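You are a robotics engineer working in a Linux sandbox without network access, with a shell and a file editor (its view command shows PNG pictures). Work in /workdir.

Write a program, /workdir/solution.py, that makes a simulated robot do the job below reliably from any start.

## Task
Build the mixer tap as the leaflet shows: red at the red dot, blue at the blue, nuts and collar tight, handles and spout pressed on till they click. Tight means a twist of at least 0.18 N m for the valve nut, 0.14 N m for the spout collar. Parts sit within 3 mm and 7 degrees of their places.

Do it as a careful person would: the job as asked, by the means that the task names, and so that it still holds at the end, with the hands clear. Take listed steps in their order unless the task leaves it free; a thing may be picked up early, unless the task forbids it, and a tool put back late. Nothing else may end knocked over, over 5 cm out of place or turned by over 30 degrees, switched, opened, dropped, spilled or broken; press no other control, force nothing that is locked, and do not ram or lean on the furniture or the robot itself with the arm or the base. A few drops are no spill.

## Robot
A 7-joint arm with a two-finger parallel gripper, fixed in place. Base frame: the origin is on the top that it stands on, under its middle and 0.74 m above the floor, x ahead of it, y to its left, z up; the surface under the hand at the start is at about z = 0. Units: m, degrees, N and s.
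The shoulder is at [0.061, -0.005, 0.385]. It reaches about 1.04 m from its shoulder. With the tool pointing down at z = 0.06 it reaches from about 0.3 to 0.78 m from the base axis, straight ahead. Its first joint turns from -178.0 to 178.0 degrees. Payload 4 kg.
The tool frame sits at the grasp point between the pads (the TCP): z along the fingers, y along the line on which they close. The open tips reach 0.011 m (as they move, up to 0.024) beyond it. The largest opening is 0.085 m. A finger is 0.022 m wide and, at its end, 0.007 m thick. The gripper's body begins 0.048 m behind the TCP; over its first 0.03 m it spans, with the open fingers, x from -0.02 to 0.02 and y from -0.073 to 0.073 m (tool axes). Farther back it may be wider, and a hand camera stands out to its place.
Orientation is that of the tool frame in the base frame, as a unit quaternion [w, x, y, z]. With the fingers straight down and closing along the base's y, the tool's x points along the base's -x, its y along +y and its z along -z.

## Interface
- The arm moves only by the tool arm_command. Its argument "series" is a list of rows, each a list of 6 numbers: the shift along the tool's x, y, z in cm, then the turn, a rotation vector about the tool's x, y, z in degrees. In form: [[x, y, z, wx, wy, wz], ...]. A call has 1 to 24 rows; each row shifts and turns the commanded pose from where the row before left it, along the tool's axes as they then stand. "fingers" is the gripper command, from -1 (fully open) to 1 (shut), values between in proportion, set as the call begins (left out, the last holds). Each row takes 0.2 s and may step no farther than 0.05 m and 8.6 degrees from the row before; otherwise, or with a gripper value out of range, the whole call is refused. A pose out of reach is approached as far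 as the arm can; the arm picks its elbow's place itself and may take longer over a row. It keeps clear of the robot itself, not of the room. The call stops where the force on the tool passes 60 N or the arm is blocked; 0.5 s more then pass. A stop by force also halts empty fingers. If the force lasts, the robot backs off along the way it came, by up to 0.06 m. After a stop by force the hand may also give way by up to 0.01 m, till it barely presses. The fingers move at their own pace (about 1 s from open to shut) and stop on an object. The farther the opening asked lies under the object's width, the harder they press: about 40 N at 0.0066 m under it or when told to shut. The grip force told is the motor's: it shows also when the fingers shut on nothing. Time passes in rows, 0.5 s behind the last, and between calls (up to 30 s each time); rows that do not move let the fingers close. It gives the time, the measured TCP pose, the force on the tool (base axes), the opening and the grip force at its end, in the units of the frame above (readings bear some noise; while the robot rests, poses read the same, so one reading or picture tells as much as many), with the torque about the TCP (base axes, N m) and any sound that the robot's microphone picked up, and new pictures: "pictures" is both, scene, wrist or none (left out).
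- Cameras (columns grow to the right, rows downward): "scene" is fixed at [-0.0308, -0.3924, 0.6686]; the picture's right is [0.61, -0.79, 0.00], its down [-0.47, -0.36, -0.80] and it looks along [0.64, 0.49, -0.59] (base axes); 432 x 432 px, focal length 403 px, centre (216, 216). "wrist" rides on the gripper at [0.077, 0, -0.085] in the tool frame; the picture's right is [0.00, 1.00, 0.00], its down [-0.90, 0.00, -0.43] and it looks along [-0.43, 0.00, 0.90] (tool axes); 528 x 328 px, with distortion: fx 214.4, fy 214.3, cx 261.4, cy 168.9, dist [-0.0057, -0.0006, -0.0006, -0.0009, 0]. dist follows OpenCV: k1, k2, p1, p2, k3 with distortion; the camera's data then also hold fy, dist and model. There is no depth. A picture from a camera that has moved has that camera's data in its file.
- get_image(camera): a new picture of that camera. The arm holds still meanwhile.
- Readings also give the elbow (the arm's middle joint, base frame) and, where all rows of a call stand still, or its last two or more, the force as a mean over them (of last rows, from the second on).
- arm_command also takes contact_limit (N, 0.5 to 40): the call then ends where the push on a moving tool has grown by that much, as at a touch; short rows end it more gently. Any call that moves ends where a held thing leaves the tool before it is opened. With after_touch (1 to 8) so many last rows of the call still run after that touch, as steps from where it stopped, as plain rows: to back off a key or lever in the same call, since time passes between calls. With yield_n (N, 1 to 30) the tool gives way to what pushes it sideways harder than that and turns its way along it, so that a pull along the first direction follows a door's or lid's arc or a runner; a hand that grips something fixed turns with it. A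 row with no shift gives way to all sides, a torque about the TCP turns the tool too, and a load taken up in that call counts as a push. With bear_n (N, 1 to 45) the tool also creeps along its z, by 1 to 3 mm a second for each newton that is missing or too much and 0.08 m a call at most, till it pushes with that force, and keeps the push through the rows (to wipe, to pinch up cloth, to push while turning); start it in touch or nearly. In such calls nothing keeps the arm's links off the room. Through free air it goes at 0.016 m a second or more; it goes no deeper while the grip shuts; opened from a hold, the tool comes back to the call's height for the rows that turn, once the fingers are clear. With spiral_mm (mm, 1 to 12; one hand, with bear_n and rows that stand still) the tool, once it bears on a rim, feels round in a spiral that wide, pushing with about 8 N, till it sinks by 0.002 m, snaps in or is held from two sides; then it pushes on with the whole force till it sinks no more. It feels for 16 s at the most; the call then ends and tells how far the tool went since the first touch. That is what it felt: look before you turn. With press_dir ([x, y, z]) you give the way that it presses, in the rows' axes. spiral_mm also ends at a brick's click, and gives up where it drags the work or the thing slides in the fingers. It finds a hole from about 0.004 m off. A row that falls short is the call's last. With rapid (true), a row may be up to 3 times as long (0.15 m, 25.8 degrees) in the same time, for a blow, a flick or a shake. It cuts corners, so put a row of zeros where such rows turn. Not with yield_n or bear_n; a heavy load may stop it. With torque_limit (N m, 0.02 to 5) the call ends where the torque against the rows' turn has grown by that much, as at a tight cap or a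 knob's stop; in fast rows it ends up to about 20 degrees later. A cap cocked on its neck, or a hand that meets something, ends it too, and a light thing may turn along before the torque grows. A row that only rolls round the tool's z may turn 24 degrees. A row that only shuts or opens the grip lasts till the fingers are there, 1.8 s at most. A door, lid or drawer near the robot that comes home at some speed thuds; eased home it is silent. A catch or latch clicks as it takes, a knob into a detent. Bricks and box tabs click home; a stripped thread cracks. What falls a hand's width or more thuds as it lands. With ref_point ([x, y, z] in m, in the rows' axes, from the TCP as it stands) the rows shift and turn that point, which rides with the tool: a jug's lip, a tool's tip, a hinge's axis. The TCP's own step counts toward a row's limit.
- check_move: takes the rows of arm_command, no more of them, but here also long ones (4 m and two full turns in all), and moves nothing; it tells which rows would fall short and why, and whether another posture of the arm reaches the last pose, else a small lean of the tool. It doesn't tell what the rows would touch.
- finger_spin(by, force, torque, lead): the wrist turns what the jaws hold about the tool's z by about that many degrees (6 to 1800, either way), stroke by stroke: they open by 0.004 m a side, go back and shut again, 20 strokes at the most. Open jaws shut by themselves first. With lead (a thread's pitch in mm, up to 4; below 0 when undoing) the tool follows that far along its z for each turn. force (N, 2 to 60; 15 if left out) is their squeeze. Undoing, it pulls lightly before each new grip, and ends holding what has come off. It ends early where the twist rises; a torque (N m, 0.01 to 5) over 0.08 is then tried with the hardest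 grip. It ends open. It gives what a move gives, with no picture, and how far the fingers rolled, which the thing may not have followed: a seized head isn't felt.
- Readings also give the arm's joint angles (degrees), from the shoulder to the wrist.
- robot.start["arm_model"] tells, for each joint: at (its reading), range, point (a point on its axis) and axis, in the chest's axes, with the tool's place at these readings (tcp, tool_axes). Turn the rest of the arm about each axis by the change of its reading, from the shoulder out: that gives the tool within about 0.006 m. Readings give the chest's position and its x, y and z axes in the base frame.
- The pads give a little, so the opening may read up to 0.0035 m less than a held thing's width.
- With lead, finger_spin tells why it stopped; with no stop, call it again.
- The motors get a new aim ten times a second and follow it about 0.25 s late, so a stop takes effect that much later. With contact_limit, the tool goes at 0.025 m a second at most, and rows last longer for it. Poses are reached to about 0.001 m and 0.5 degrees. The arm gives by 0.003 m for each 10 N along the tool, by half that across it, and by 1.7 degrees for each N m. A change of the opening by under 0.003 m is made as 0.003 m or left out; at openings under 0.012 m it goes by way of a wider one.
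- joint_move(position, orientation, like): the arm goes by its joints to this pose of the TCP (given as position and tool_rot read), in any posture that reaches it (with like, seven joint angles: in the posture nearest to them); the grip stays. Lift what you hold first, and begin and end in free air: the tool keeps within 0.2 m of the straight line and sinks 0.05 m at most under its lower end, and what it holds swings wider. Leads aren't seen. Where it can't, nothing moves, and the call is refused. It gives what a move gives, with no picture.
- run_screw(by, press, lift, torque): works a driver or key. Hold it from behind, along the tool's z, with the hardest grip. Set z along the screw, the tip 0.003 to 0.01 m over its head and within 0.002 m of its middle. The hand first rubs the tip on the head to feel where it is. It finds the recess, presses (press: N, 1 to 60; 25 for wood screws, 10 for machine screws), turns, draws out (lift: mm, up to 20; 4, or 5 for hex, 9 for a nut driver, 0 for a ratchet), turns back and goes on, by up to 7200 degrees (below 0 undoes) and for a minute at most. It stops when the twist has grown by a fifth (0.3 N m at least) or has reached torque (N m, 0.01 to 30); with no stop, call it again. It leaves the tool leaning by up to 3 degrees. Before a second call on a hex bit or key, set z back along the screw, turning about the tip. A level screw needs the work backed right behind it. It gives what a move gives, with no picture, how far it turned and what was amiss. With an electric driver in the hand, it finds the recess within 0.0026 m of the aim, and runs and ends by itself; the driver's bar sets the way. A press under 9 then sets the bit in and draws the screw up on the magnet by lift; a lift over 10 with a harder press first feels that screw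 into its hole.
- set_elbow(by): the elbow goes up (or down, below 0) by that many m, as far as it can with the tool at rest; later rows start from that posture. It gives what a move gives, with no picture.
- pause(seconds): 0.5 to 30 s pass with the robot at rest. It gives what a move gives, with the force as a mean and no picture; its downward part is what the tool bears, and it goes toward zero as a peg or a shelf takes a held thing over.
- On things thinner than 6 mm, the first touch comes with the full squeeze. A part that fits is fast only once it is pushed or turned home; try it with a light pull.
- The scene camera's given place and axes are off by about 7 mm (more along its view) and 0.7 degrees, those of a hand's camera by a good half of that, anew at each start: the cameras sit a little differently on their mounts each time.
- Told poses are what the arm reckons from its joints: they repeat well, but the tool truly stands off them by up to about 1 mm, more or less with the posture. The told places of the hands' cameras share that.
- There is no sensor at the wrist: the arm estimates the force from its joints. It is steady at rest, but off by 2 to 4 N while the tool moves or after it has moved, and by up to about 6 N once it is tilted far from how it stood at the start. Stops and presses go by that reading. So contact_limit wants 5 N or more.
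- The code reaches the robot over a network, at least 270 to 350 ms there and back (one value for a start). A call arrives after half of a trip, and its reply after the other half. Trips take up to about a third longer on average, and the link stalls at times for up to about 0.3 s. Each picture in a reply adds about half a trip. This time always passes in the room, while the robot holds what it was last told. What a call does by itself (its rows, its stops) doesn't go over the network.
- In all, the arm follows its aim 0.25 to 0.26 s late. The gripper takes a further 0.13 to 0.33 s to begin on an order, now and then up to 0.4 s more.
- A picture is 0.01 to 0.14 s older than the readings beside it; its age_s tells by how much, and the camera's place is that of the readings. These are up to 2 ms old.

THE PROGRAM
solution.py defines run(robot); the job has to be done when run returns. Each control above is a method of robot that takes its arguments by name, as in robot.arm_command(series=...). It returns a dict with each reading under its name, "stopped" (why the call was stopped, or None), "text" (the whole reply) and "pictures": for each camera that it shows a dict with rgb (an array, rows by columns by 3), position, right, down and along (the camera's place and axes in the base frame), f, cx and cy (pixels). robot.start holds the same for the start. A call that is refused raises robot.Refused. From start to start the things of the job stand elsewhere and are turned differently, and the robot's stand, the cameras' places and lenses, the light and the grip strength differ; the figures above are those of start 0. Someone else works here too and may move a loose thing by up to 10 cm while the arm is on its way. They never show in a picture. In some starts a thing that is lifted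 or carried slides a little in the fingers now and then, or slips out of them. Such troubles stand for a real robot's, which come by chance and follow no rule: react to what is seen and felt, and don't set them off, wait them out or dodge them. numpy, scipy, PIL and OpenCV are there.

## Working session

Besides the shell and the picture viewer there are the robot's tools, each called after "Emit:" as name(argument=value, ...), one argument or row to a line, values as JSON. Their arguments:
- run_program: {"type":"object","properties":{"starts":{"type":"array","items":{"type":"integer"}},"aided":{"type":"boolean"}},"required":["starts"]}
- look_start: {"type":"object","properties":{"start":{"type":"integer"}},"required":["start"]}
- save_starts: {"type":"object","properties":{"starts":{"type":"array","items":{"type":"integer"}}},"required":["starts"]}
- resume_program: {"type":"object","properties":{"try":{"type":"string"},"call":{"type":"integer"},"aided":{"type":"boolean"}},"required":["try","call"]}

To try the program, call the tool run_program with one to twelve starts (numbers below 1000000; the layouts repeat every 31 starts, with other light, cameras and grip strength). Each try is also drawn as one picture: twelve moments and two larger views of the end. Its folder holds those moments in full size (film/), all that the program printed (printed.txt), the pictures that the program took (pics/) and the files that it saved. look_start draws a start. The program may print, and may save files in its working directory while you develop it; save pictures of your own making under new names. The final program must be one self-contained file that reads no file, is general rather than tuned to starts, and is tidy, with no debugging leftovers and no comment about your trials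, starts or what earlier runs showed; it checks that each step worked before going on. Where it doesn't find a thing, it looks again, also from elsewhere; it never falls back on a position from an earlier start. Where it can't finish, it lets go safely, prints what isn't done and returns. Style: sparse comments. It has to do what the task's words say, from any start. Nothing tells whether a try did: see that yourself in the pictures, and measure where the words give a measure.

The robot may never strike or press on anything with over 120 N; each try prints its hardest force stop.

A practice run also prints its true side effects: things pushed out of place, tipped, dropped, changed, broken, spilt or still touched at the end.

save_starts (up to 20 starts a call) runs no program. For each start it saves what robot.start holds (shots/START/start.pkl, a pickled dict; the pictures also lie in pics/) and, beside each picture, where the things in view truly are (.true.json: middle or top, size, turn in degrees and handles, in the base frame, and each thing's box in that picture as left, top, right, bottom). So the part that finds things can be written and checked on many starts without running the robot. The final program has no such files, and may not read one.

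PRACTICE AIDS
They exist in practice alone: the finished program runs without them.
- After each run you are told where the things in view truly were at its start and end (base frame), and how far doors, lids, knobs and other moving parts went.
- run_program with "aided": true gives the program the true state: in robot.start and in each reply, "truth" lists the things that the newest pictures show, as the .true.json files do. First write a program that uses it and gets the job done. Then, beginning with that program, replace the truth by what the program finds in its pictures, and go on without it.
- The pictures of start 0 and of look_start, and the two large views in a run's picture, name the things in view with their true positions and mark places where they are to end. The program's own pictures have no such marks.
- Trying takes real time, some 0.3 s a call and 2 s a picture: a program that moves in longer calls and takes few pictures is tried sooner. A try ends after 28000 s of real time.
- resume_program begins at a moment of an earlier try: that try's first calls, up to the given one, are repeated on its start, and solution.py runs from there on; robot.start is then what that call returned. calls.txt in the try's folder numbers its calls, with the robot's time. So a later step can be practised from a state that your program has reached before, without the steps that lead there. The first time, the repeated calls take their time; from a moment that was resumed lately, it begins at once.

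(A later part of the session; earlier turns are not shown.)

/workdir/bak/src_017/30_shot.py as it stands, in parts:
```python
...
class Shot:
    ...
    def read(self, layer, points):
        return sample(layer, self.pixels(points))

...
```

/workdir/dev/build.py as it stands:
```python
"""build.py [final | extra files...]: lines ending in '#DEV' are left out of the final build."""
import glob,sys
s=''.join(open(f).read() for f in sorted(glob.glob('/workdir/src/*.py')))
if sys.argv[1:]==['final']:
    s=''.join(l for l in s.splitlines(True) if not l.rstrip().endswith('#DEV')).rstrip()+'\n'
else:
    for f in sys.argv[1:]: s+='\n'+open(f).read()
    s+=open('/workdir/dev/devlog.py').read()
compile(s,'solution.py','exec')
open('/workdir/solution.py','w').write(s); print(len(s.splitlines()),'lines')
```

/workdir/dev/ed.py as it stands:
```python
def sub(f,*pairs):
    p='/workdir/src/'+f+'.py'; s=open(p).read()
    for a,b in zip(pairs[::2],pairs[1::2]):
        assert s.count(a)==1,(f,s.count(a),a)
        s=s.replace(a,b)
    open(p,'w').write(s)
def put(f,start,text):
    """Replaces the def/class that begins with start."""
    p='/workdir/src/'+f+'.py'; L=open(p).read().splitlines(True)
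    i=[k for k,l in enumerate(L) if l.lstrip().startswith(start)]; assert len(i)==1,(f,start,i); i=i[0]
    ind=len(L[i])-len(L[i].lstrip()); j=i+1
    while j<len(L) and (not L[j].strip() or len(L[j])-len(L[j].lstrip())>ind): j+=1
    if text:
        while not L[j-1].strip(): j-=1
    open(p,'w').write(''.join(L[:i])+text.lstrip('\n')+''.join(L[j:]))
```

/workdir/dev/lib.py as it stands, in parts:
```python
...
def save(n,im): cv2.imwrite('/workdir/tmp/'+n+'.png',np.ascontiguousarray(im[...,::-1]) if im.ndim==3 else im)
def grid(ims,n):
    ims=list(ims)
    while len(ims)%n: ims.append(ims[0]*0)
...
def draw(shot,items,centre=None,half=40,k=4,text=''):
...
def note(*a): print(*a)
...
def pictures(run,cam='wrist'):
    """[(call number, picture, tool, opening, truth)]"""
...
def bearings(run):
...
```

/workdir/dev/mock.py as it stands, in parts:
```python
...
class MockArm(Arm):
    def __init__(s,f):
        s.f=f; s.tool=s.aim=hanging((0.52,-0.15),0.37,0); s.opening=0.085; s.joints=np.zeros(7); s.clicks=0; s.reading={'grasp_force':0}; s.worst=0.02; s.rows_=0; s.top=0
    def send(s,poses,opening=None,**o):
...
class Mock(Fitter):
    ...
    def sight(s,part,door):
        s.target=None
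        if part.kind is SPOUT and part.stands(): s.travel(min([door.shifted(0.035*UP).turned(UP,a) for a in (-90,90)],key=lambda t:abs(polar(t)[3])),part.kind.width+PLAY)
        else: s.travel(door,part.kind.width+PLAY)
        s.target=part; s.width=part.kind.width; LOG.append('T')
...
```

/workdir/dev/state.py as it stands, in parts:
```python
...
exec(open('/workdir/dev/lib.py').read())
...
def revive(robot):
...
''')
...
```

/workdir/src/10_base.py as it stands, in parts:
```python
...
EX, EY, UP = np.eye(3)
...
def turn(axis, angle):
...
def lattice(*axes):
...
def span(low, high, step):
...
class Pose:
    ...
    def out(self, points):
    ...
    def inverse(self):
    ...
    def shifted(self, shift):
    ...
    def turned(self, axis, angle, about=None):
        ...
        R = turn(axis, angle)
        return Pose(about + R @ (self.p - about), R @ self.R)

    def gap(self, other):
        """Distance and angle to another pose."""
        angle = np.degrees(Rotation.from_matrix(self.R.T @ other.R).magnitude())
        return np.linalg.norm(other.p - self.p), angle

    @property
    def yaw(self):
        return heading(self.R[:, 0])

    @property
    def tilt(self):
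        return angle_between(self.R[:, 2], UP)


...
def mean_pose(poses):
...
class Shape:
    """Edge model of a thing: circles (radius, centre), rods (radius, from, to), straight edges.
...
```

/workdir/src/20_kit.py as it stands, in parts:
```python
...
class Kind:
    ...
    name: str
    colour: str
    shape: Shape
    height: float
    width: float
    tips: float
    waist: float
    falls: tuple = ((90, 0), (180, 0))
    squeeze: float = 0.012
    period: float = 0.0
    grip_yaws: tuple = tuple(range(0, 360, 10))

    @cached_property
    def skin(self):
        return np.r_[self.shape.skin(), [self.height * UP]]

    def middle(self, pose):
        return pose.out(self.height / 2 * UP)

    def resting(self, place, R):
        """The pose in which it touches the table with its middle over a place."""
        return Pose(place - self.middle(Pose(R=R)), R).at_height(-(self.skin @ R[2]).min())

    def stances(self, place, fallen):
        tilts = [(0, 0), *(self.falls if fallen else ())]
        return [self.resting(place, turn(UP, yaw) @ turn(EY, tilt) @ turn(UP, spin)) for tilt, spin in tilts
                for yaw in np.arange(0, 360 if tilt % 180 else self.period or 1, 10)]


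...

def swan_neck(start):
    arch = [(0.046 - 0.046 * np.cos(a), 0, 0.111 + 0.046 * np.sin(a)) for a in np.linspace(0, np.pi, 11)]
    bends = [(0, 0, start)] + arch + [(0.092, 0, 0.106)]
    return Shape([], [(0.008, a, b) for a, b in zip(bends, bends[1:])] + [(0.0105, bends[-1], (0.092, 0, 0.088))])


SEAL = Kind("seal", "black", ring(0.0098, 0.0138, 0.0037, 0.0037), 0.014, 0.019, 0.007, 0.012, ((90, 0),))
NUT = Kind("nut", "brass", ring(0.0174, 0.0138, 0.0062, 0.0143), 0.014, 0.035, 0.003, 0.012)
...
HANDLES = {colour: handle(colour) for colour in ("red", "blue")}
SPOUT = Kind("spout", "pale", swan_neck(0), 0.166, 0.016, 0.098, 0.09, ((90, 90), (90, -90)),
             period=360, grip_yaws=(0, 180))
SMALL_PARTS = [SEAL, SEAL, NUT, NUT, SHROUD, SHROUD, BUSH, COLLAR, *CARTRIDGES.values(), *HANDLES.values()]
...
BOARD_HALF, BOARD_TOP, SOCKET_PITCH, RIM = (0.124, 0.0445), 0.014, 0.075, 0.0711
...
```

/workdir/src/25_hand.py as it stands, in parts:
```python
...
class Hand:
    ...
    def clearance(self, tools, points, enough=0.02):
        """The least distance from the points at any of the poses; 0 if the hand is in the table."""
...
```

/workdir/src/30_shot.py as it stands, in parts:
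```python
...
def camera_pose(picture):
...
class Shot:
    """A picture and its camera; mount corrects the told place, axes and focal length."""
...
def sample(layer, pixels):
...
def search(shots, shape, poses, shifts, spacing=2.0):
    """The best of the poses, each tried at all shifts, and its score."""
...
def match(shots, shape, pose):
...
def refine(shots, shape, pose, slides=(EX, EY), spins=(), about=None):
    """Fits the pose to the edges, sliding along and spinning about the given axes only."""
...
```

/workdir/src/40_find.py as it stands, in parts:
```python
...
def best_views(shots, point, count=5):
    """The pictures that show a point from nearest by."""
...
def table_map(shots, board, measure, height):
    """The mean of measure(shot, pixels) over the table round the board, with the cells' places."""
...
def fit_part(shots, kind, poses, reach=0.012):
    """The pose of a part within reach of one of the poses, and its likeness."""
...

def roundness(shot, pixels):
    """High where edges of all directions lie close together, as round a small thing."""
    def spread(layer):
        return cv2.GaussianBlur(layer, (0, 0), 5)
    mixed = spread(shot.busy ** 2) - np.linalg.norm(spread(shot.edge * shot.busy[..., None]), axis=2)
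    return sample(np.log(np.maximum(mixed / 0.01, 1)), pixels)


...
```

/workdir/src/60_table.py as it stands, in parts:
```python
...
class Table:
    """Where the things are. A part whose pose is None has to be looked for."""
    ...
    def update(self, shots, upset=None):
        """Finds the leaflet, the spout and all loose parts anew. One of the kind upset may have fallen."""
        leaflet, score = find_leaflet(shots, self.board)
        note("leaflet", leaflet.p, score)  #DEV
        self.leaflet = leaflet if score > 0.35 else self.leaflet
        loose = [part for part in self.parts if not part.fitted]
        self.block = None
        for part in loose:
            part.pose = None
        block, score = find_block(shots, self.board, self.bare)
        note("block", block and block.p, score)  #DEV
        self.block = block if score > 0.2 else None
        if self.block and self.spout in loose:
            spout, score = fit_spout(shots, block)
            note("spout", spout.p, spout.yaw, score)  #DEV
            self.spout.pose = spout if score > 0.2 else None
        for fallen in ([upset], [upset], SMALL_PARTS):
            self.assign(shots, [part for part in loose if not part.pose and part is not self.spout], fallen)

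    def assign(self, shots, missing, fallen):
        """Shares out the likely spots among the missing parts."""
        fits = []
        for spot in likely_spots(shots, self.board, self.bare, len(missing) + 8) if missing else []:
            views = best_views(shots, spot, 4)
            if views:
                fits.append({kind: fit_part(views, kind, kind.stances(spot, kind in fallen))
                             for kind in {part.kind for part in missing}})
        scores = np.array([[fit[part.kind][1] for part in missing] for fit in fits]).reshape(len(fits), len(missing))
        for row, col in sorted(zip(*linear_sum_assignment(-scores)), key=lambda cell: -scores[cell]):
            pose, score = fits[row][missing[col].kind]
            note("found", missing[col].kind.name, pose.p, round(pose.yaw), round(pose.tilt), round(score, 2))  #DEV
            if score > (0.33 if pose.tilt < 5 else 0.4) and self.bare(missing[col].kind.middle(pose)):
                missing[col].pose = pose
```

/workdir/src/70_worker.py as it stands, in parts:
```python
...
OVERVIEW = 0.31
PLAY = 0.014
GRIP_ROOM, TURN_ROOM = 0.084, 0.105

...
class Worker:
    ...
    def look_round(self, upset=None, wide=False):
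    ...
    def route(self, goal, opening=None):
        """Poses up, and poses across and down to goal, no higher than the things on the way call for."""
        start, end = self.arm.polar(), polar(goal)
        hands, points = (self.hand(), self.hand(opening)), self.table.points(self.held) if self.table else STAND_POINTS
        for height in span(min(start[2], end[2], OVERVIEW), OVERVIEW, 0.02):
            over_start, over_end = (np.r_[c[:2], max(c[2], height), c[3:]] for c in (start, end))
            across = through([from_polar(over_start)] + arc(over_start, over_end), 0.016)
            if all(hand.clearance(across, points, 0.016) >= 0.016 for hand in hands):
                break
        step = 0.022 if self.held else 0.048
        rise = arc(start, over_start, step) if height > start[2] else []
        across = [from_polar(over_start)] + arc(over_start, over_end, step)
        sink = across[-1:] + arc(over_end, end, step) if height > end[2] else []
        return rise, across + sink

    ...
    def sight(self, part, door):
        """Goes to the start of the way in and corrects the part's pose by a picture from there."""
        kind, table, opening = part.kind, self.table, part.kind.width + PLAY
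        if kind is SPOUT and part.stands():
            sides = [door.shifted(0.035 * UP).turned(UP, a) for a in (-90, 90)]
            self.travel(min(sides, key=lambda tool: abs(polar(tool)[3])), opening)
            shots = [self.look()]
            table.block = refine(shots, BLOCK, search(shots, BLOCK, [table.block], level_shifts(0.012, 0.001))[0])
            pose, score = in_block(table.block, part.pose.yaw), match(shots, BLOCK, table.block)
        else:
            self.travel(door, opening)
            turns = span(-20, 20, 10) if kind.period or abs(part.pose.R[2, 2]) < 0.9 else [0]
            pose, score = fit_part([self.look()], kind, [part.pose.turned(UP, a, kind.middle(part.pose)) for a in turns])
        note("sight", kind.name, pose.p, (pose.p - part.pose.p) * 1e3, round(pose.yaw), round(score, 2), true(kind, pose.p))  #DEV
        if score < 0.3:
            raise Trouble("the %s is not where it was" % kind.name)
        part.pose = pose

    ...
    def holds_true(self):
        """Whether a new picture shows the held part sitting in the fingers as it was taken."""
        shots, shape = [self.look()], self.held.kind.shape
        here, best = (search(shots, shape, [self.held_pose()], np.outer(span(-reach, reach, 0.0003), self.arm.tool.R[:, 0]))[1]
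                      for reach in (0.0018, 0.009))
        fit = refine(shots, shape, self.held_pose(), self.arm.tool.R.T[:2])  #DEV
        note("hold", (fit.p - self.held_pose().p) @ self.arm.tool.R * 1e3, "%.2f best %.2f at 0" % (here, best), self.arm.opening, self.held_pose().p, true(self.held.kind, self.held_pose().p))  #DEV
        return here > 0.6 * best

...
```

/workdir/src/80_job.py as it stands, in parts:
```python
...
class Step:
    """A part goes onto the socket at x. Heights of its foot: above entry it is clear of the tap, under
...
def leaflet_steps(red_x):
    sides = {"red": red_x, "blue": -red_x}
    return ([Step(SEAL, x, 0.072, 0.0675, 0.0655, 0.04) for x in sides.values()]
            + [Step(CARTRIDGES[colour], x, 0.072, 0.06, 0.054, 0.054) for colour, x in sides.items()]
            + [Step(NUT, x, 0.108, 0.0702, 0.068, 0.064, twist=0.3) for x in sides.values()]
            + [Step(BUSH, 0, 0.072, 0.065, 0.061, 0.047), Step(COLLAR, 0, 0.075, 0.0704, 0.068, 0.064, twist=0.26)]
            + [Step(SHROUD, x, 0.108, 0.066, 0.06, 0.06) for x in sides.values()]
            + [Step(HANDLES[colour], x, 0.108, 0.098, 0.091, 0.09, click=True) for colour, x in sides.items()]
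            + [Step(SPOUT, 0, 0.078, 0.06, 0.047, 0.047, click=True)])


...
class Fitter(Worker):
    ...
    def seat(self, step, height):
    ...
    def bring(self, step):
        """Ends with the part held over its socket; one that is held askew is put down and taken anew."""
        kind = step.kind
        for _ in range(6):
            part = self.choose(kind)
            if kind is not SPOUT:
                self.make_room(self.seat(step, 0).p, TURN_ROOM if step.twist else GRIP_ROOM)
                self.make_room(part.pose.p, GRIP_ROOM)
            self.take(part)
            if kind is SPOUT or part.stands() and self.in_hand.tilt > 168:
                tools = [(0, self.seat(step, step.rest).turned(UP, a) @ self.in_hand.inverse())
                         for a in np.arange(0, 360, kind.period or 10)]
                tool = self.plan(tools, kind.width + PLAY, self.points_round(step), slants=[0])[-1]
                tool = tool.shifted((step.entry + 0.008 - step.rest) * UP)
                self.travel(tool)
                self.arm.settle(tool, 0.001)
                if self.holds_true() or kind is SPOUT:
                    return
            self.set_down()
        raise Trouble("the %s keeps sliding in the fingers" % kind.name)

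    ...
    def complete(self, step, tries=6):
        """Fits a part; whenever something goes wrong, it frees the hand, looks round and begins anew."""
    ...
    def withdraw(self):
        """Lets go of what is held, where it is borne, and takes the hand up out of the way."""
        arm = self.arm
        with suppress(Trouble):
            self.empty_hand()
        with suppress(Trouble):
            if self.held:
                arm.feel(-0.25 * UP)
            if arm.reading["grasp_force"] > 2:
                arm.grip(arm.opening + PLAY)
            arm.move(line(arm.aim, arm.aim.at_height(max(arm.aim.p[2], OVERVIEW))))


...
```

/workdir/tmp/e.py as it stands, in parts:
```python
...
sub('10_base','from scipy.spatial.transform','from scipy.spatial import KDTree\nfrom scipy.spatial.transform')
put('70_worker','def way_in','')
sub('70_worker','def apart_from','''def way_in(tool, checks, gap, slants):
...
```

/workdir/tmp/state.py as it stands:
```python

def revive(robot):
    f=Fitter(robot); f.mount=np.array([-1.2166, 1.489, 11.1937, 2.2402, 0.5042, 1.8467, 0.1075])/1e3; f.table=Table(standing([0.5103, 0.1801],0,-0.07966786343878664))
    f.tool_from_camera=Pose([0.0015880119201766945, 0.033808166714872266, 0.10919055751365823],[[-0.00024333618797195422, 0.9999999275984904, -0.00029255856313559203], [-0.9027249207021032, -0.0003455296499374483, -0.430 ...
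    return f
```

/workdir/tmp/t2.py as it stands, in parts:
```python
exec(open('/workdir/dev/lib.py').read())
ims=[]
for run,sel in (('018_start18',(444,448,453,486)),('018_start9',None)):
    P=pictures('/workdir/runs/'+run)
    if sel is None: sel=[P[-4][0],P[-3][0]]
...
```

View /workdir/tmp/a.png

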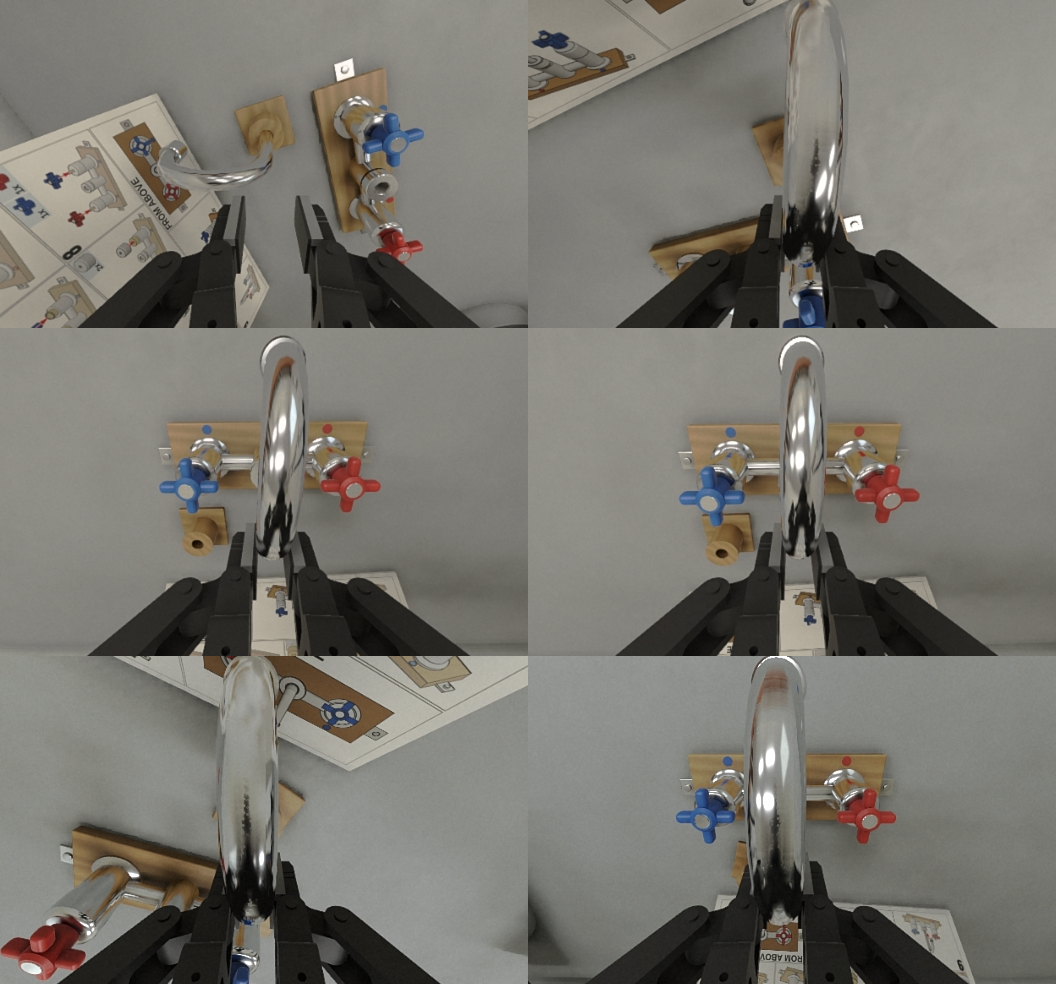

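```bash
cd /workdir && awk '/STEP shroud/{n++} n==1' runs/018_start9/notes.txt | grep -v "^found\|^stances\|check series" | cut -c1-200 | sed -n 14,32p; echo; awk '/STEP bush/{f=1} /STEP collar/{f=0} f' runs/018_start18/notes.txt | grep -v "check series"| cut -c1-190
```

```text
  #359 arm_c series=9 712.6 [0.6458,0.3395,0.0911] [-0.7,2.0,-1.0] 0.0437 41.9 tz 0.08 j[31,57,-5,83,38,19,-51] 
  #360 arm_c series=3 714.8 [0.6457,0.3394,0.0443] [-0.8,1.5,-1.0] 0.0437 41.4 tz -0.14 j[33,62,-1,83,38,14,-53] 
  #361 arm_c series=6 contact=5 716.9 [0.6463,0.3402,0.0292] [-0.4,0.8,2.9] 0.0437 41.6 tz 0.01 j[34,64,0,82,38,12,-54] 
  #362 arm_c series=1 fingers=-0.365 718.7 [0.6463,0.3402,0.0292] [0.3,1.2,-1.1] 0.0585 0.1 tz -0.02 j[34,64,0,82,38,12,-54] 
  #363 arm_c series=3 720.2 [0.6447,0.3389,0.092] [-0.2,2.0,-0.5] 0.0585 0.0 tz -0.1 j[31,57,-4,84,36,18,-50] 
plan cost 1.2 gap 14.0 [ 0.6829 30.0315  0.0299 -4.9829  0.     -0.    ] [0.   0.   0.06]
  #365 arm_c series=5 fingers=-0.365 723.2 [0.6513,0.3422,0.0903] [-0.2,1.0,0.3] 0.0585 0.0 tz -0.12 j[25,72,-16,43,16,68,-12] 
  #366 get_i camera=wrist  
sight shroud [0.6531 0.342  0.    ] [1.8741 0.2657 0.    ] -15 0.53 TRUE [0.65, 0.341] yaw 140.0 tilt 0 z [0.0, 0.027]
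  #367 arm_c series=4 contact=8 727.2 [0.6538,0.3418,0.0295] [-1.2,1.9,-0.6] 0.0585 0.1 tz 0.04 j[25,77,-15,43,17,62,-12] 
  #368 arm_c series=1 fingers=0.247 728.9 [0.654,0.3419,0.0303] [-1.2,1.8,-0.1] 0.0441 42.2 tz 0.07 j[25,76,-15,43,17,62,-12] 
  #369 get_i camera=wrist  
in hand [-1.1295 -0.2769 30.3534] 0.0441
  #370 arm_c series=4 731.2 [0.6536,0.3416,0.09] [-0.8,0.9,-1.0] 0.0441 41.4 tz -0.01 j[25,71,-15,44,16,66,-12] 
plan cost 1.3 gap 12.3 [ 0.645  20.0112  0.0904 -0.2988 -0.1425 -0.458 ] [0.   0.   0.06]
  #372 arm_c series=14 735.3 [0.6662,0.2205,0.1463] [-0.9,1.9,-0.6] 0.0441 42.1 tz 0.04 j[13,61,-16,57,16,64,-8] 
  #373 get_i camera=wrist  
hold [-0.0808  0.4145 -0.    ] 0.23 best 0.61 at 0 0.0441 [0.6654 0.2206 0.1162] TRUE [0.662, 0.219] yaw 136.0 tilt 0 z [0.116, 0.144]
plan cost 1.1 gap 14.0 [ 0.6823 29.9691  0.0334  0.0309  0.0002 -0.4587] [0.   0.   0.06]

STEP bush 0
  #264 set_e by=0.3 507.8 [0.6355,0.2291,0.1479] [0.0,0.7,-0.8] 0.0463 0.1 tz -0.06 j[22,56,1,64,-1,59,72] out of reach, approached as far as the arm can: row 1
plan cost 1.3 gap 14.0 [ 0.5324 35.1955  0.038  34.8045  0.     -0.    ] [0.   0.   0.06]
  #266 arm_c series=1 510.7 [0.6352,0.2298,0.1557] [-0.2,0.9,-1.4] 0.0463 0.1 tz -0.27 j[22,56,1,64,0,60,72] 
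  #267 arm_c series=8 fingers=0.148 513.3 [0.4951,0.3075,0.0984] [-1.1,0.0,0.6] 0.0364 0.0 tz -0.27 j[39,51,6,88,-7,41,41] 
  #268 get_i camera=wrist  
sight bush [0.4952 0.3065 0.    ] [ 0.1608 -0.3704  0.    ] 0 0.78 TRUE [0.495, 0.307] yaw 84.0 tilt 0 z [0.0, 0.027]
  #269 arm_c series=4 contact=8 517.2 [0.4958,0.3057,0.0383] [0.2,1.4,1.5] 0.0364 0.1 tz -0.06 j[38,58,5,88,-8,34,41] 
  #270 arm_c series=1 fingers=0.572 518.8 [0.4956,0.3058,0.0387] [-0.3,1.1,1.7] 0.0216 18.2 tz -0.09 j[38,58,5,88,-8,35,41] 
  #271 get_i camera=wrist  
in hand [ 0.6081  0.6372 38.5997] 0.0216
  #272 arm_c series=4 521.1 [0.4958,0.3063,0.0987] [-0.4,0.4,-1.4] 0.0216 19.0 tz -0.24 j[39,51,7,88,-8,41,41] 
plan cost 1.2 gap 14.0 [ 0.55   24.6631  0.0996  4.9898  0.1387  0.3872] [0.   0.   0.06]
  #274 arm_c series=10 524.4 [0.5595,0.2296,0.1178] [0.1,0.5,0.2] 0.0216 18.4 tz -0.11 j[33,52,16,84,-17,47,18] 
  #275 get_i camera=wrist  
hold [ 0.436   0.0704 -0.    ] 0.64 best 0.64 at 0 0.0216 [0.5598 0.2296 0.0793] TRUE [0.56, 0.23] yaw 44.0 tilt 0 z [0.079, 0.107]
  #276 arm_c series=3 526.4 [0.5599,0.2294,0.1156] [0.2,0.5,-0.5] 0.0216 18.3 tz -0.1 j[33,52,15,84,-17,47,18] 
  #277 arm_c series=6 contact=5 528.2 [0.5595,0.2294,0.1084] [0.2,1.0,0.3] 0.0216 19.0 tz -0.06 j[33,52,15,84,-17,46,18] stopped in row 5: the force on the tool changed by as much as was ask
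lowered 8.8 [-0.1731  0.0685] aimed [0. 0.] True
  #278 arm_c series=3 529.6 [0.5611,0.2295,0.1116] [-0.2,1.0,0.4] 0.0216 18.3 tz -0.14 j[33,52,15,84,-17,46,18] 
  #279 arm_c series=4 contact=5 531.0 [0.561,0.2297,0.1096] [-0.6,1.1,0.3] 0.0216 18.7 tz -0.11 j[33,52,15,84,-17,46,18] stopped in row 3: the force on the tool changed by as much as was ask
lowered 10.0 [ 1.2767 -0.4194] aimed [1. 0.] True
  #280 arm_c series=3 532.4 [0.5582,0.2278,0.1129] [-0.1,0.8,0.6] 0.0216 18.7 tz -0.28 j[33,52,15,84,-17,46,18] 
  #281 arm_c series=5 contact=5 534.2 [0.559,0.2288,0.0998] [0.3,1.6,0.9] 0.0216 18.2 tz -0.24 j[33,53,15,85,-17,44,18] 
lowered 0.2 [-0.9057 -0.2023] aimed [-1.6 -0. ] False
  #282 arm_c series=1 fingers=0.148 535.9 [0.5585,0.2285,0.0996] [-0.2,0.8,0.0] 0.0359 0.1 tz -0.37 j[33,53,15,85,-17,44,18] 
  #283 arm_c series=1 536.9 [0.5583,0.2286,0.1144] [0.3,1.0,-0.6] 0.0359 0.0 tz -0.31 j[33,52,15,84,-16,46,18] 
  #284 get_i camera=wrist  
check bush dz 0.8 0.64/0.0 TRUE [0.56, 0.23] yaw 59.0 tilt 0 z [0.047, 0.074]
```

```bash
cd /workdir && grep -n -B1 "^sight spout\|^in hand.* 12[0-9]\.\|^check spout\|^hold.*0\.2[35][0-9]\]" runs/018_start9/notes.txt runs/018_start18/notes.txt | cut -c1-220
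```

```text
runs/018_start9/notes.txt-420-  #295 get_i camera=wrist  
runs/018_start9/notes.txt:421:sight spout [0.5376 0.0934 0.006 ] [-0.512  -0.4961  0.    ] -11 0.48 TRUE [0.583, 0.085] yaw 80.0 tilt 1 z [0.006, 0.173]
--
runs/018_start9/notes.txt-425-  #299 get_i camera=wrist  
runs/018_start9/notes.txt:426:in hand [ -0.8346   0.0626 122.8915] 0.016
--
runs/018_start9/notes.txt-751-  #538 get_i camera=wrist  
runs/018_start9/notes.txt:752:sight spout [0.5385 0.093  0.006 ] [-0.2824  1.006   0.    ] -71 0.5 TRUE [0.553, 0.049] yaw 19.0 tilt 1 z [0.007, 0.172]
--
runs/018_start9/notes.txt-756-  #542 get_i camera=wrist  
runs/018_start9/notes.txt:757:in hand [ -0.4465  -0.3966 122.4523] 0.016
--
runs/018_start9/notes.txt-763-  #547 get_i camera=wrist  
runs/018_start9/notes.txt:764:hold [-0.568  -0.2483 -0.    ] 0.41 best 0.67 at 0 0.016 [0.5898 0.221  0.0862] TRUE [0.59, 0.267] yaw -180.0 tilt 1 z [0.087, 0.253]
--
runs/018_start9/notes.txt-774-  #555 get_i camera=wrist  
runs/018_start9/notes.txt:775:check spout dz -2.0 0.47/0.3 TRUE [0.59, 0.266] yaw -180.0 tilt 0 z [0.047, 0.211]
--
runs/018_start18/notes.txt-114-  #76 get_i camera=wrist  
runs/018_start18/notes.txt:115:sight spout [0.6581 0.3465 0.006 ] [ 0.9533 -0.9503  0.    ] -178 0.44 TRUE [0.611, 0.347] yaw -88.0 tilt 1 z [0.006, 0.173]
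--
runs/018_start18/notes.txt-120-  #81 get_i camera=wrist  
runs/018_start18/notes.txt:121:in hand [  0.0451   0.6428 122.3352] 0.0161
--
runs/018_start18/notes.txt-610-  #444 get_i camera=wrist  
runs/018_start18/notes.txt:611:sight spout [0.6579 0.3474 0.006 ] [-0.1642  0.9396  0.    ] 72 0.52 TRUE [0.673, 0.391] yaw 161.0 tilt 1 z [0.006, 0.172]
--
runs/018_start18/notes.txt-615-  #448 get_i camera=wrist  
runs/018_start18/notes.txt:616:in hand [  0.1418   0.4651 122.6424] 0.0161
--
runs/018_start18/notes.txt-622-  #453 get_i camera=wrist  
runs/018_start18/notes.txt:623:hold [-1.3561 -0.116  -0.    ] -0.03 best 0.04 at 0 0.0161 [0.561  0.229  0.0851] TRUE [0.558, 0.183] yaw -3.0 tilt 1 z [0.066, 0.232]
```

```bash
cd /workdir && cat > tmp/t3.py <<'E'
exec(open('/workdir/dev/lib.py').read())
def neck(start,c=0.110,n=11,r=0.008,ro=0.0105,o1=0.106,o2=0.088):
    arch = [(0.046 - 0.046 * np.cos(a), 0, c + 0.046 * np.sin(a)) for a in np.linspace(0, np.pi, n)]
    bends = [(0, 0, start)] + arch + [(0.092, 0, o1)]
    return Shape([(ro,(0.092,0,o1))], [(r, a, b) for a, b in zip(bends, bends[1:])] + [(ro, bends[-1], (0.092, 0, o2))])
ims=[]
sh=neck(0)
for run,sel in (('018_start18',((81,(0.05,.64,122.3)),(448,(.14,.47,122.6)),(453,(.14,.47,122.6)),(486,(.14,.47,122.6)))),('018_start9',((299,(-.83,.06,122.9)),(542,(-.45,-.4,122.45)),(547,(-.45,-.4,122.45))))):
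    P={n:(p,t,w) for n,p,t,w,_ in pictures('/workdir/runs/'+run)}; mount,board=bearings('/workdir/runs/'+run)
    tc=mean_pose([camera_pose(p).inverse()@t for p,t,w in list(P.values())[1:13]])
    for n,ih in sel:
        p,t,w=P[n]; t=camera_pose(p)@tc; s=Shot(p,mount,t,w)
        pose=t@Pose(np.array(ih)/1e3,np.diag([1.,-1,-1]))
        t0=time.time()
        sft=lattice(span(-0.006,0.006,0.002),span(-0.0006,0.0006,0.0003),span(-0.004,0.034,0.001))@t.R.T
        q,sc=search([s],sh,[pose.turned(UP,a) for a in (-1,0,1)],sft,4.0)
        q1=refine([s],sh,q,t.R.T,(UP,))
        q2=refine([s],sh,q1,t.R.T,(UP,t.R[:,1]),q1.out(0.11*UP))
        q3=refine([s],sh,q.shifted(-t.R[:,0]*((q.p-pose.p)@t.R[:,0])),t.R.T[1:],(UP,))
        print(n,(q.p-pose.p)@t.R*1e3,'%.2f'%sc,(q1.p-pose.p)@t.R*1e3,'%.2f'%match([s],sh,q1),(q2.p-pose.p)@t.R*1e3,'%.1f %.2f'%(q2.tilt,match([s],sh,q2)),(q3.p-pose.p)@t.R*1e3,'%.2f'%match([s],sh,q3),'%.1fs'%(time.time()-t0))
        ims.append(draw(s,[(sh,q1)],k=2.5)[:700,500:830])
save('a',grid(ims[1:6],5))
E
python tmp/t3.py
```

```text
81 [-4.   0.6 22. ] 0.15 [-1.4422  0.733  26.9977] 0.16 [28.059   2.2987 32.0055] 10.7 0.21 [-0.      0.9928 26.704 ] 0.15 0.1s
448 [ 2.   0.6 14. ] 0.54 [ 0.0767 -1.0814 13.3071] 0.47 [-1.152  -2.522  11.8869] 0.6 0.57 [ 0.     -0.9831 13.2453] 0.48 0.2s
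453 [-6.   0.6 19. ] 0.39 [-5.5913  0.4062 22.5993] 0.37 [ 1.498  -0.5549 28.0345] 3.5 0.42 [-0.      1.4039 19.5915] 0.31 0.2s
486 [-2.   0.6 33. ] 0.70 [-1.4482  0.724  31.4444] 0.64 [-5.4912  0.9426 29.3862] 3.9 0.63 [ 0.      0.4978 32.8864] 0.64 0.1s
299 [ 4.  -0.3  7. ] 0.66 [ 3.6287 -0.0476  7.4424] 0.68 [4.2289 0.1558 7.4178] 1.1 0.68 [ 0.     -0.3464  7.0177] 0.47 0.1s
542 [ 2.  -0.6  4. ] 0.64 [ 1.3492 -1.622   3.938 ] 0.69 [ 2.9493 -1.6767  4.7083] 1.1 0.67 [-0.     -1.8135  3.9665] 0.65 0.1s
547 [-0.   0.3  5. ] 0.63 [-0.1197 -0.1349  6.2595] 0.54 [15.9672  0.1187 11.0554] 9.2 0.59 [-0.     -0.0377  6.3295] 0.54 0.1s
```

View /workdir/tmp/a.png

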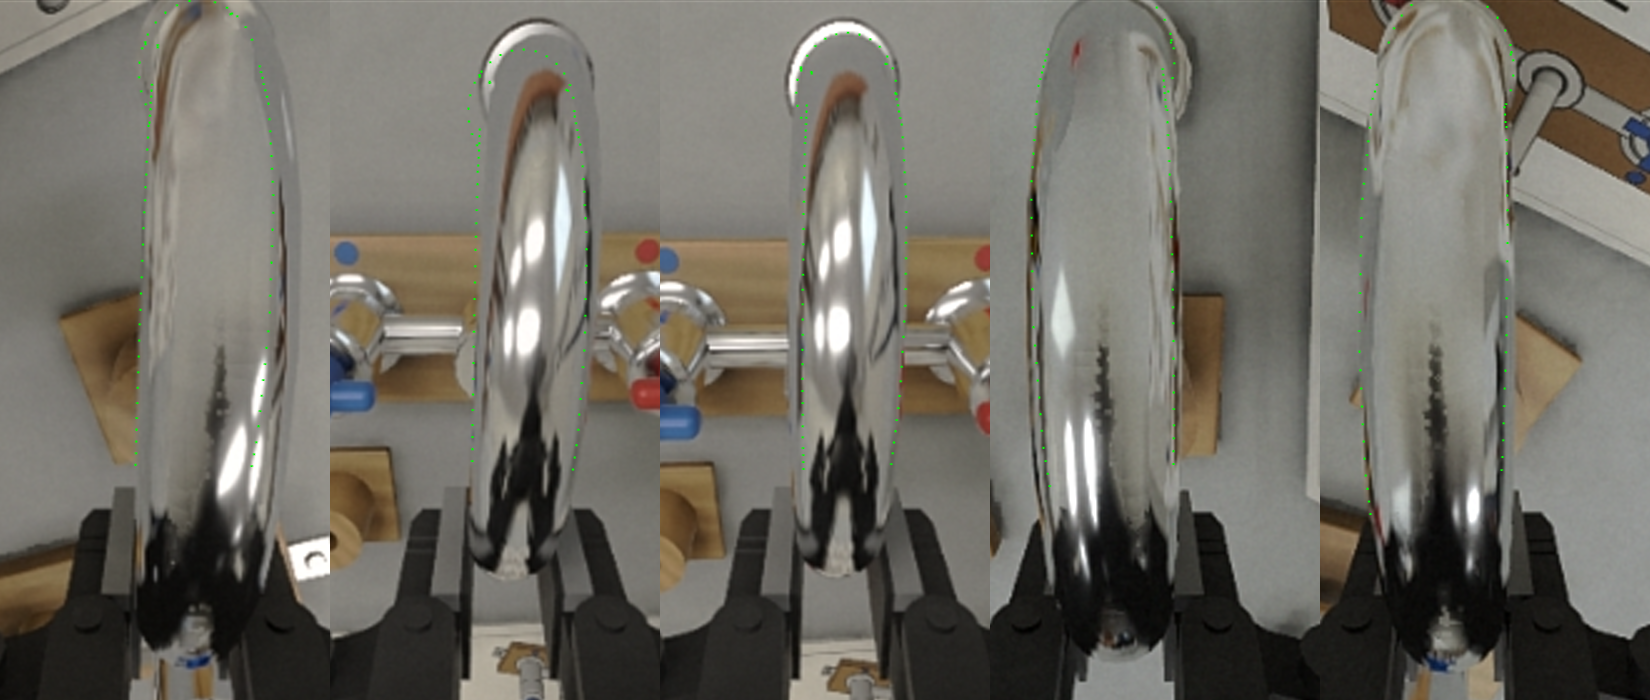

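```bash
cd /workdir && python - <<'E'
import sys; sys.path.insert(0,'dev')
from ed import *
sub('80_job','Step(SPOUT, 0, 0.078, 0.06, 0.047, 0.047, click=True)','Step(SPOUT, 0, 0.1, 0.0705, 0.047, 0.047, click=True)',
 'if self.holds_true() or kind is SPOUT:','if self.holds_true():')
sub('70_worker','''        for height in span(min(start[2], end[2], OVERVIEW), OVERVIEW, 0.02):''','''        gap = 0.03 if self.held and self.held.kind is SPOUT else 0.016
        for height in span(min(start[2], end[2], OVERVIEW), OVERVIEW, 0.02):''',
'hand.clearance(across, points, 0.016) >= 0.016','hand.clearance(across, points, gap) >= gap',
'''        return here > 0.6 * best''','''        return here > 0.6 * best or self.held.kind is SPOUT''')
sub('40_find','''def roundness(shot, pixels):''','''def find_lying_spout(shots, board, bare_table):
    busy, cells = table_map(shots, board, lambda shot, pixels: sample(shot.busy, pixels), 0.009)
    busy = busy * bare_table(cells)
    ridges = ndimage.gaussian_filter(busy, 1.5) - ndimage.gaussian_filter(busy, 5)
    guesses = []
    for pose in SPOUT.stances(0 * UP, SPOUT.falls):
        stencil = np.histogram2d(*(pose.out(SPOUT.skin) @ board.R).T[:2], span(-0.1515, 0.1515, 0.003))[0] > 0
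        scores = cv2.filter2D(ridges, -1, stencil / stencil.sum(), borderType=cv2.BORDER_CONSTANT)
        guesses.append((pose.shifted(cells.reshape(-1, 3)[scores.argmax()] * (1, 1, 0)), scores.max()))
    pose, _ = max(guesses, key=lambda guess: guess[1])
    views = best_views(shots, SPOUT.middle(pose), 4) or shots
    return fit_part(views, SPOUT, [pose.turned(UP, a, SPOUT.middle(pose)) for a in span(-10, 10, 2)])


def roundness(shot, pixels):''')
put('20_kit','def stances','''
    def stances(self, place, tilts):
        return [self.resting(place, turn(UP, yaw) @ turn(EY, tilt) @ turn(UP, spin)) for tilt, spin in tilts
                for yaw in np.arange(0, 360 if tilt % 180 else self.period or 1, 10)]
''')
sub('60_table','kind.stances(spot, kind in fallen)','kind.stances(spot, ((0, 0),) + kind.falls * (kind in fallen))',
'''        for fallen in ([upset], [upset], SMALL_PARTS):''','''        if not self.spout.pose:
            spout, score = find_lying_spout(shots, self.board, self.bare)
            note("lying spout", spout.p, spout.R[:, 2], spout.R[:, 0], score)  #DEV
            self.spout.pose = spout if score > 0.25 else None
        for fallen in ([upset], [upset], SMALL_PARTS):''')
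sub('20_kit','0.111 + 0.046','0.11 + 0.046','swan_neck(0), 0.166, 0.016, 0.098, 0.09, ((90, 90), (90, -90))','swan_neck(0), 0.164, 0.016, 0.098, 0.07, ((90, 91.5), (90, -91.5))')
E
cat > tmp/t4.py <<'E'
exec(open('/workdir/dev/lib.py').read())
run='/workdir/runs/018_start18'
P=pictures(run); mount,board=bearings(run)
O=[(n,p,t,w) for n,p,t,w,tr in P if n>495]
ims=[]
for k in (0,12,24):
    shots=[Shot(p,mount,t,w) for n,p,t,w in O[k:k+12]]
    T=Table(board)
    for p in T.parts[:-1]: p.fitted=True; p.pose=board
    t=time.time(); T.update(shots,SPOUT); print(time.time()-t)
    if T.spout.pose: ims.append(draw(best_views(shots,T.spout.pose.p)[0],[(SPOUT.shape,T.spout.pose)],T.spout.pose.out([0.04,0,0.09]),70,3))
save('a',grid(ims,3))
E
python tmp/t4.py
```

```text
leaflet [0.5367 0.4569 0.    ] 0.9126113532385367
block [0.6589 0.344  0.    ] 0.6455059247671247
spout [0.6592 0.345  0.006 ] 1.6622988068957376 -0.0008061880033412814
lying spout [0.503  0.0777 0.0078] [0.726  0.6877 0.    ] [ 0.6874 -0.7258  0.0262] 0.6664098553000031
4.4414873123168945
leaflet [0.536  0.4585 0.    ] 0.8465293533329321
block [0.659  0.3451 0.    ] 0.6000108016107482
spout [0.6591 0.3455 0.006 ] 127.33986569874634 0.036810400132782216
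lying spout [0.5093 0.0822 0.0078] [0.7481 0.6636 0.    ] [ 0.6634 -0.7478  0.0262] 0.6196603225718594
5.007349967956543
leaflet [0.5366 0.4569 0.    ] 0.8918902972129227
block [0.659  0.3441 0.    ] 0.6440013662489582
spout [0.6579 0.3422 0.006 ] 159.0389029396105 0.008664748879525043
lying spout [0.5028 0.0776 0.0078] [0.7232 0.6907 0.    ] [ 0.6904 -0.7229  0.0262] 0.6600070057996125
4.538341760635376
```

View /workdir/tmp/a.png

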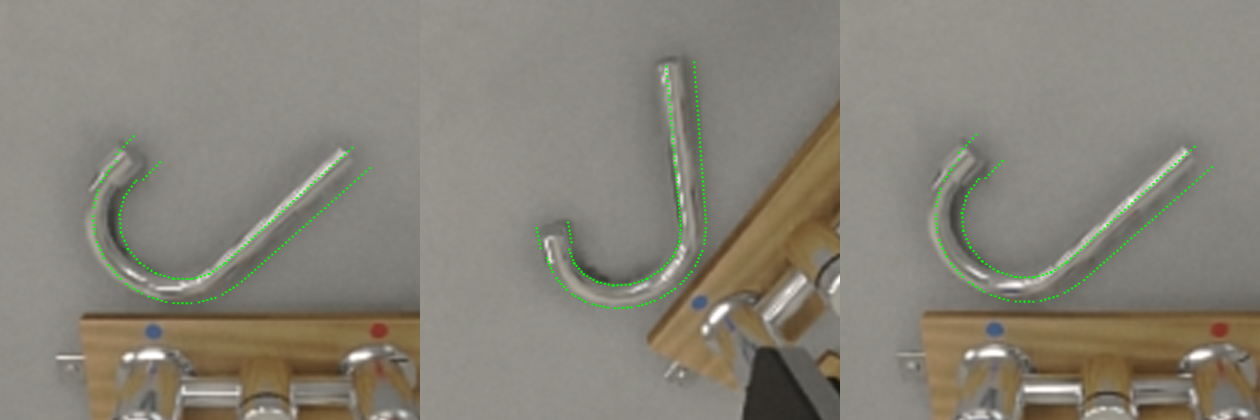

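```bash
cd /workdir && python - <<'E'
import sys,re; sys.path.insert(0,'dev')
from ed import *
put('20_kit','def swan_neck','''
def swan_neck(start):
    arch = [(0.046 - 0.046 * np.cos(a), 0, 0.11 + 0.046 * np.sin(a)) for a in np.linspace(0, np.pi, 11)]
    bends, outlet = [(0, 0, start)] + arch + [(0.092, 0, 0.106)], (0.092, 0, 0.09)
    return Shape([(0.008, start), (0.0105, bends[-1]), (0.0105, outlet)],
                 [(0.008, a, b) for a, b in zip(bends, bends[1:])] + [(0.0105, bends[-1], outlet)])
''')
sub('20_kit','''    squeeze: float = 0.012
''','''    squeeze: float = 0.012
    play: float = 0.014
''','''    @cached_property
    def skin(self):''','''    @property
    def opening(self):
        return self.width + self.play

    @cached_property
    def skin(self):''','period=360, grip_yaws','play=0.026, period=360, grip_yaws')
for f in ('70_worker','80_job'):
    p='/workdir/src/%s.py'%f; s=open(p).read()
    s=s.replace('.width + PLAY','.opening').replace('PLAY = 0.014\n','').replace('arm.opening + PLAY','arm.opening + 0.014')
    open(p,'w').write(s)
p='/workdir/dev/mock.py'; s=open(p).read().replace('.width+PLAY','.opening'); open(p,'w').write(s)
E
grep -n PLAY src/*; python tmp/t4.py | grep lying; grep -n "^#\? *49[4-7]\|^ *45[0-3]" runs/018_start18/calls.txt | cut -c1-150; head -5 runs/018_start18/calls.txt | cut -c1-200
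```

```text
lying spout [0.503  0.0777 0.0078] [0.7262 0.6875 0.    ] [ 0.6872 -0.726   0.0262] 0.5667169013840049
lying spout [0.5094 0.082  0.0078] [0.7466 0.6653 0.    ] [ 0.665  -0.7464  0.0262] 0.49251236566816753
lying spout [0.5062 0.0743 0.0078] [0.691  0.7228 0.    ] [ 0.7226 -0.6908  0.0262] 0.5501287281027487
450:450 845.9 s check_move
451:451 851.7 s arm_command
452:452 852.9 s arm_command
453:453 853.3 s get_image
494:494 915.7 s arm_command
495:495 916.8 s arm_command
496:496 921.2 s arm_command
497:497 921.5 s get_image
1 0.2 s get_image
2 0.7 s get_image
3 6.1 s arm_command
4 6.4 s get_image
5 9.2 s arm_command
```

View /workdir/tmp/a.png

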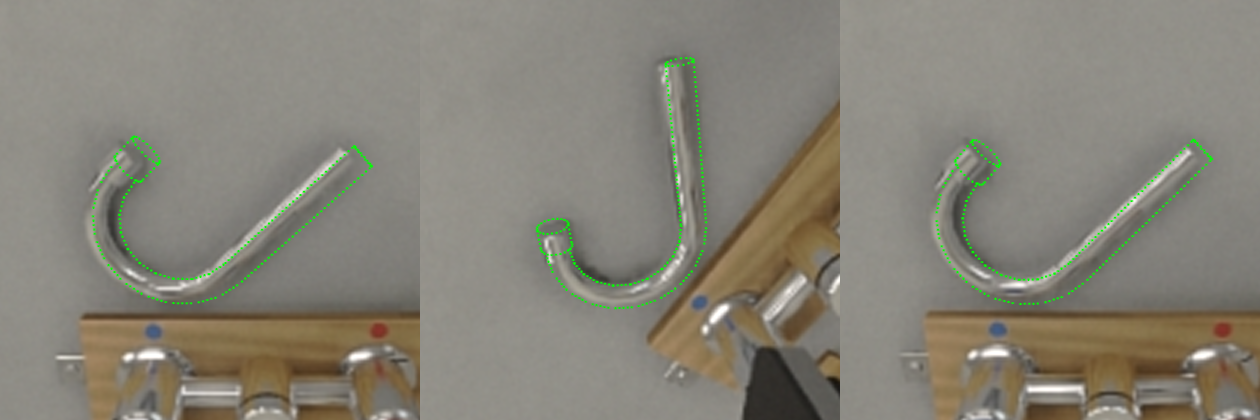

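```bash
cd /workdir && sed -i 's/^    return f$/    f.finger_middle={v[11]}\/1e3\n    return f/' dev/state.py && python dev/state.py 018_start18 && cat > tmp/exp.py <<'E'
def run(robot):
    f=revive(robot); steps=leaflet_steps(-SOCKET_PITCH)
    for s in steps[:-1]:
        p=[p for p in f.table.parts if p.kind is s.kind and not p.fitted][0]; p.fitted,p.pose=True,f.seat(s,s.home)
    f.look_round(SPOUT)
    try: f.complete(steps[-1],3)
    except Trouble as e: print(e)
    f.withdraw()
E
python dev/build.py tmp/state.py tmp/exp.py
```

```text
[-1.9736, -0.8924, 0.4996, -12.3576, -8.1172, 1.6541, -1.7578, 0.5604, 0.2292, 0.0, -0.07209993889303251, 0.5966668848229952] [0.0015 0.0339 0.1092]
1583 lines
```

Emit:
resume_program(
  try="018_start18",
  call=495,
  aided=true,
)

```text
start 18: the program ran to its end; ended at 1122 s after 118 calls; force stops 0; side effects: none; picture: runs/019_start18/film.png
truly, at the start (base frame, m): seat seal middle [0.332, 0.263, 0.007], turned 100.0 degrees; red cartridge middle [0.587, 0.401, 0.027], turned 20.0 degrees; valve shroud middle [0.431, 0.133, 0.014], turned -107.0 degrees; seat seal middle [0.732, 0.186, 0.007], turned -167.0 degrees; blue cartridge middle [0.487, 0.063, 0.027], turned -127.0 degrees; valve shroud middle [0.835, 0.433, 0.014], turned -71.0 degrees; spout bush middle [0.495, 0.307, 0.014], turned 84.0 degrees; valve nut middle [0.34, 0.101, 0.007], turned 90.0 degrees; red tap handle middle [0.381, 0.325, 0.014], turned 96.0 degrees; valve nut middle [0.874, 0.061, 0.007], turned -166.0 degrees; blue tap handle middle [0.745, 0.112, 0.014], turned 55.0 degrees; spout collar middle [0.554, 0.345, 0.007], turned 2.0 degrees; swan spout middle [0.611, 0.347, 0.089], turned -88.0 degrees
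truly, at the end (base frame, m): valve shroud middle [0.486, 0.23, 0.074], turned -96.0 degrees; valve shroud middle [0.635, 0.23, 0.074], turned -170.0 degrees; spout bush middle [0.56, 0.23, 0.061], turned 58.0 degrees; red tap handle middle [0.485, 0.229, 0.104], turned 90.0 degrees; blue tap handle middle [0.634, 0.229, 0.104], turned 90.0 degrees; spout collar middle [0.56, 0.23, 0.071], turned -54.0 degrees; swan spout middle [0.642, 0.075, 0.009], turned 81.0 degrees; spout block middle [0.659, 0.345, 0.024], turned 1.0 degrees
Trying the spout again: no free way for the hand.
Trying the spout again: the fingers did not get the spout.
no free way for the hand
```

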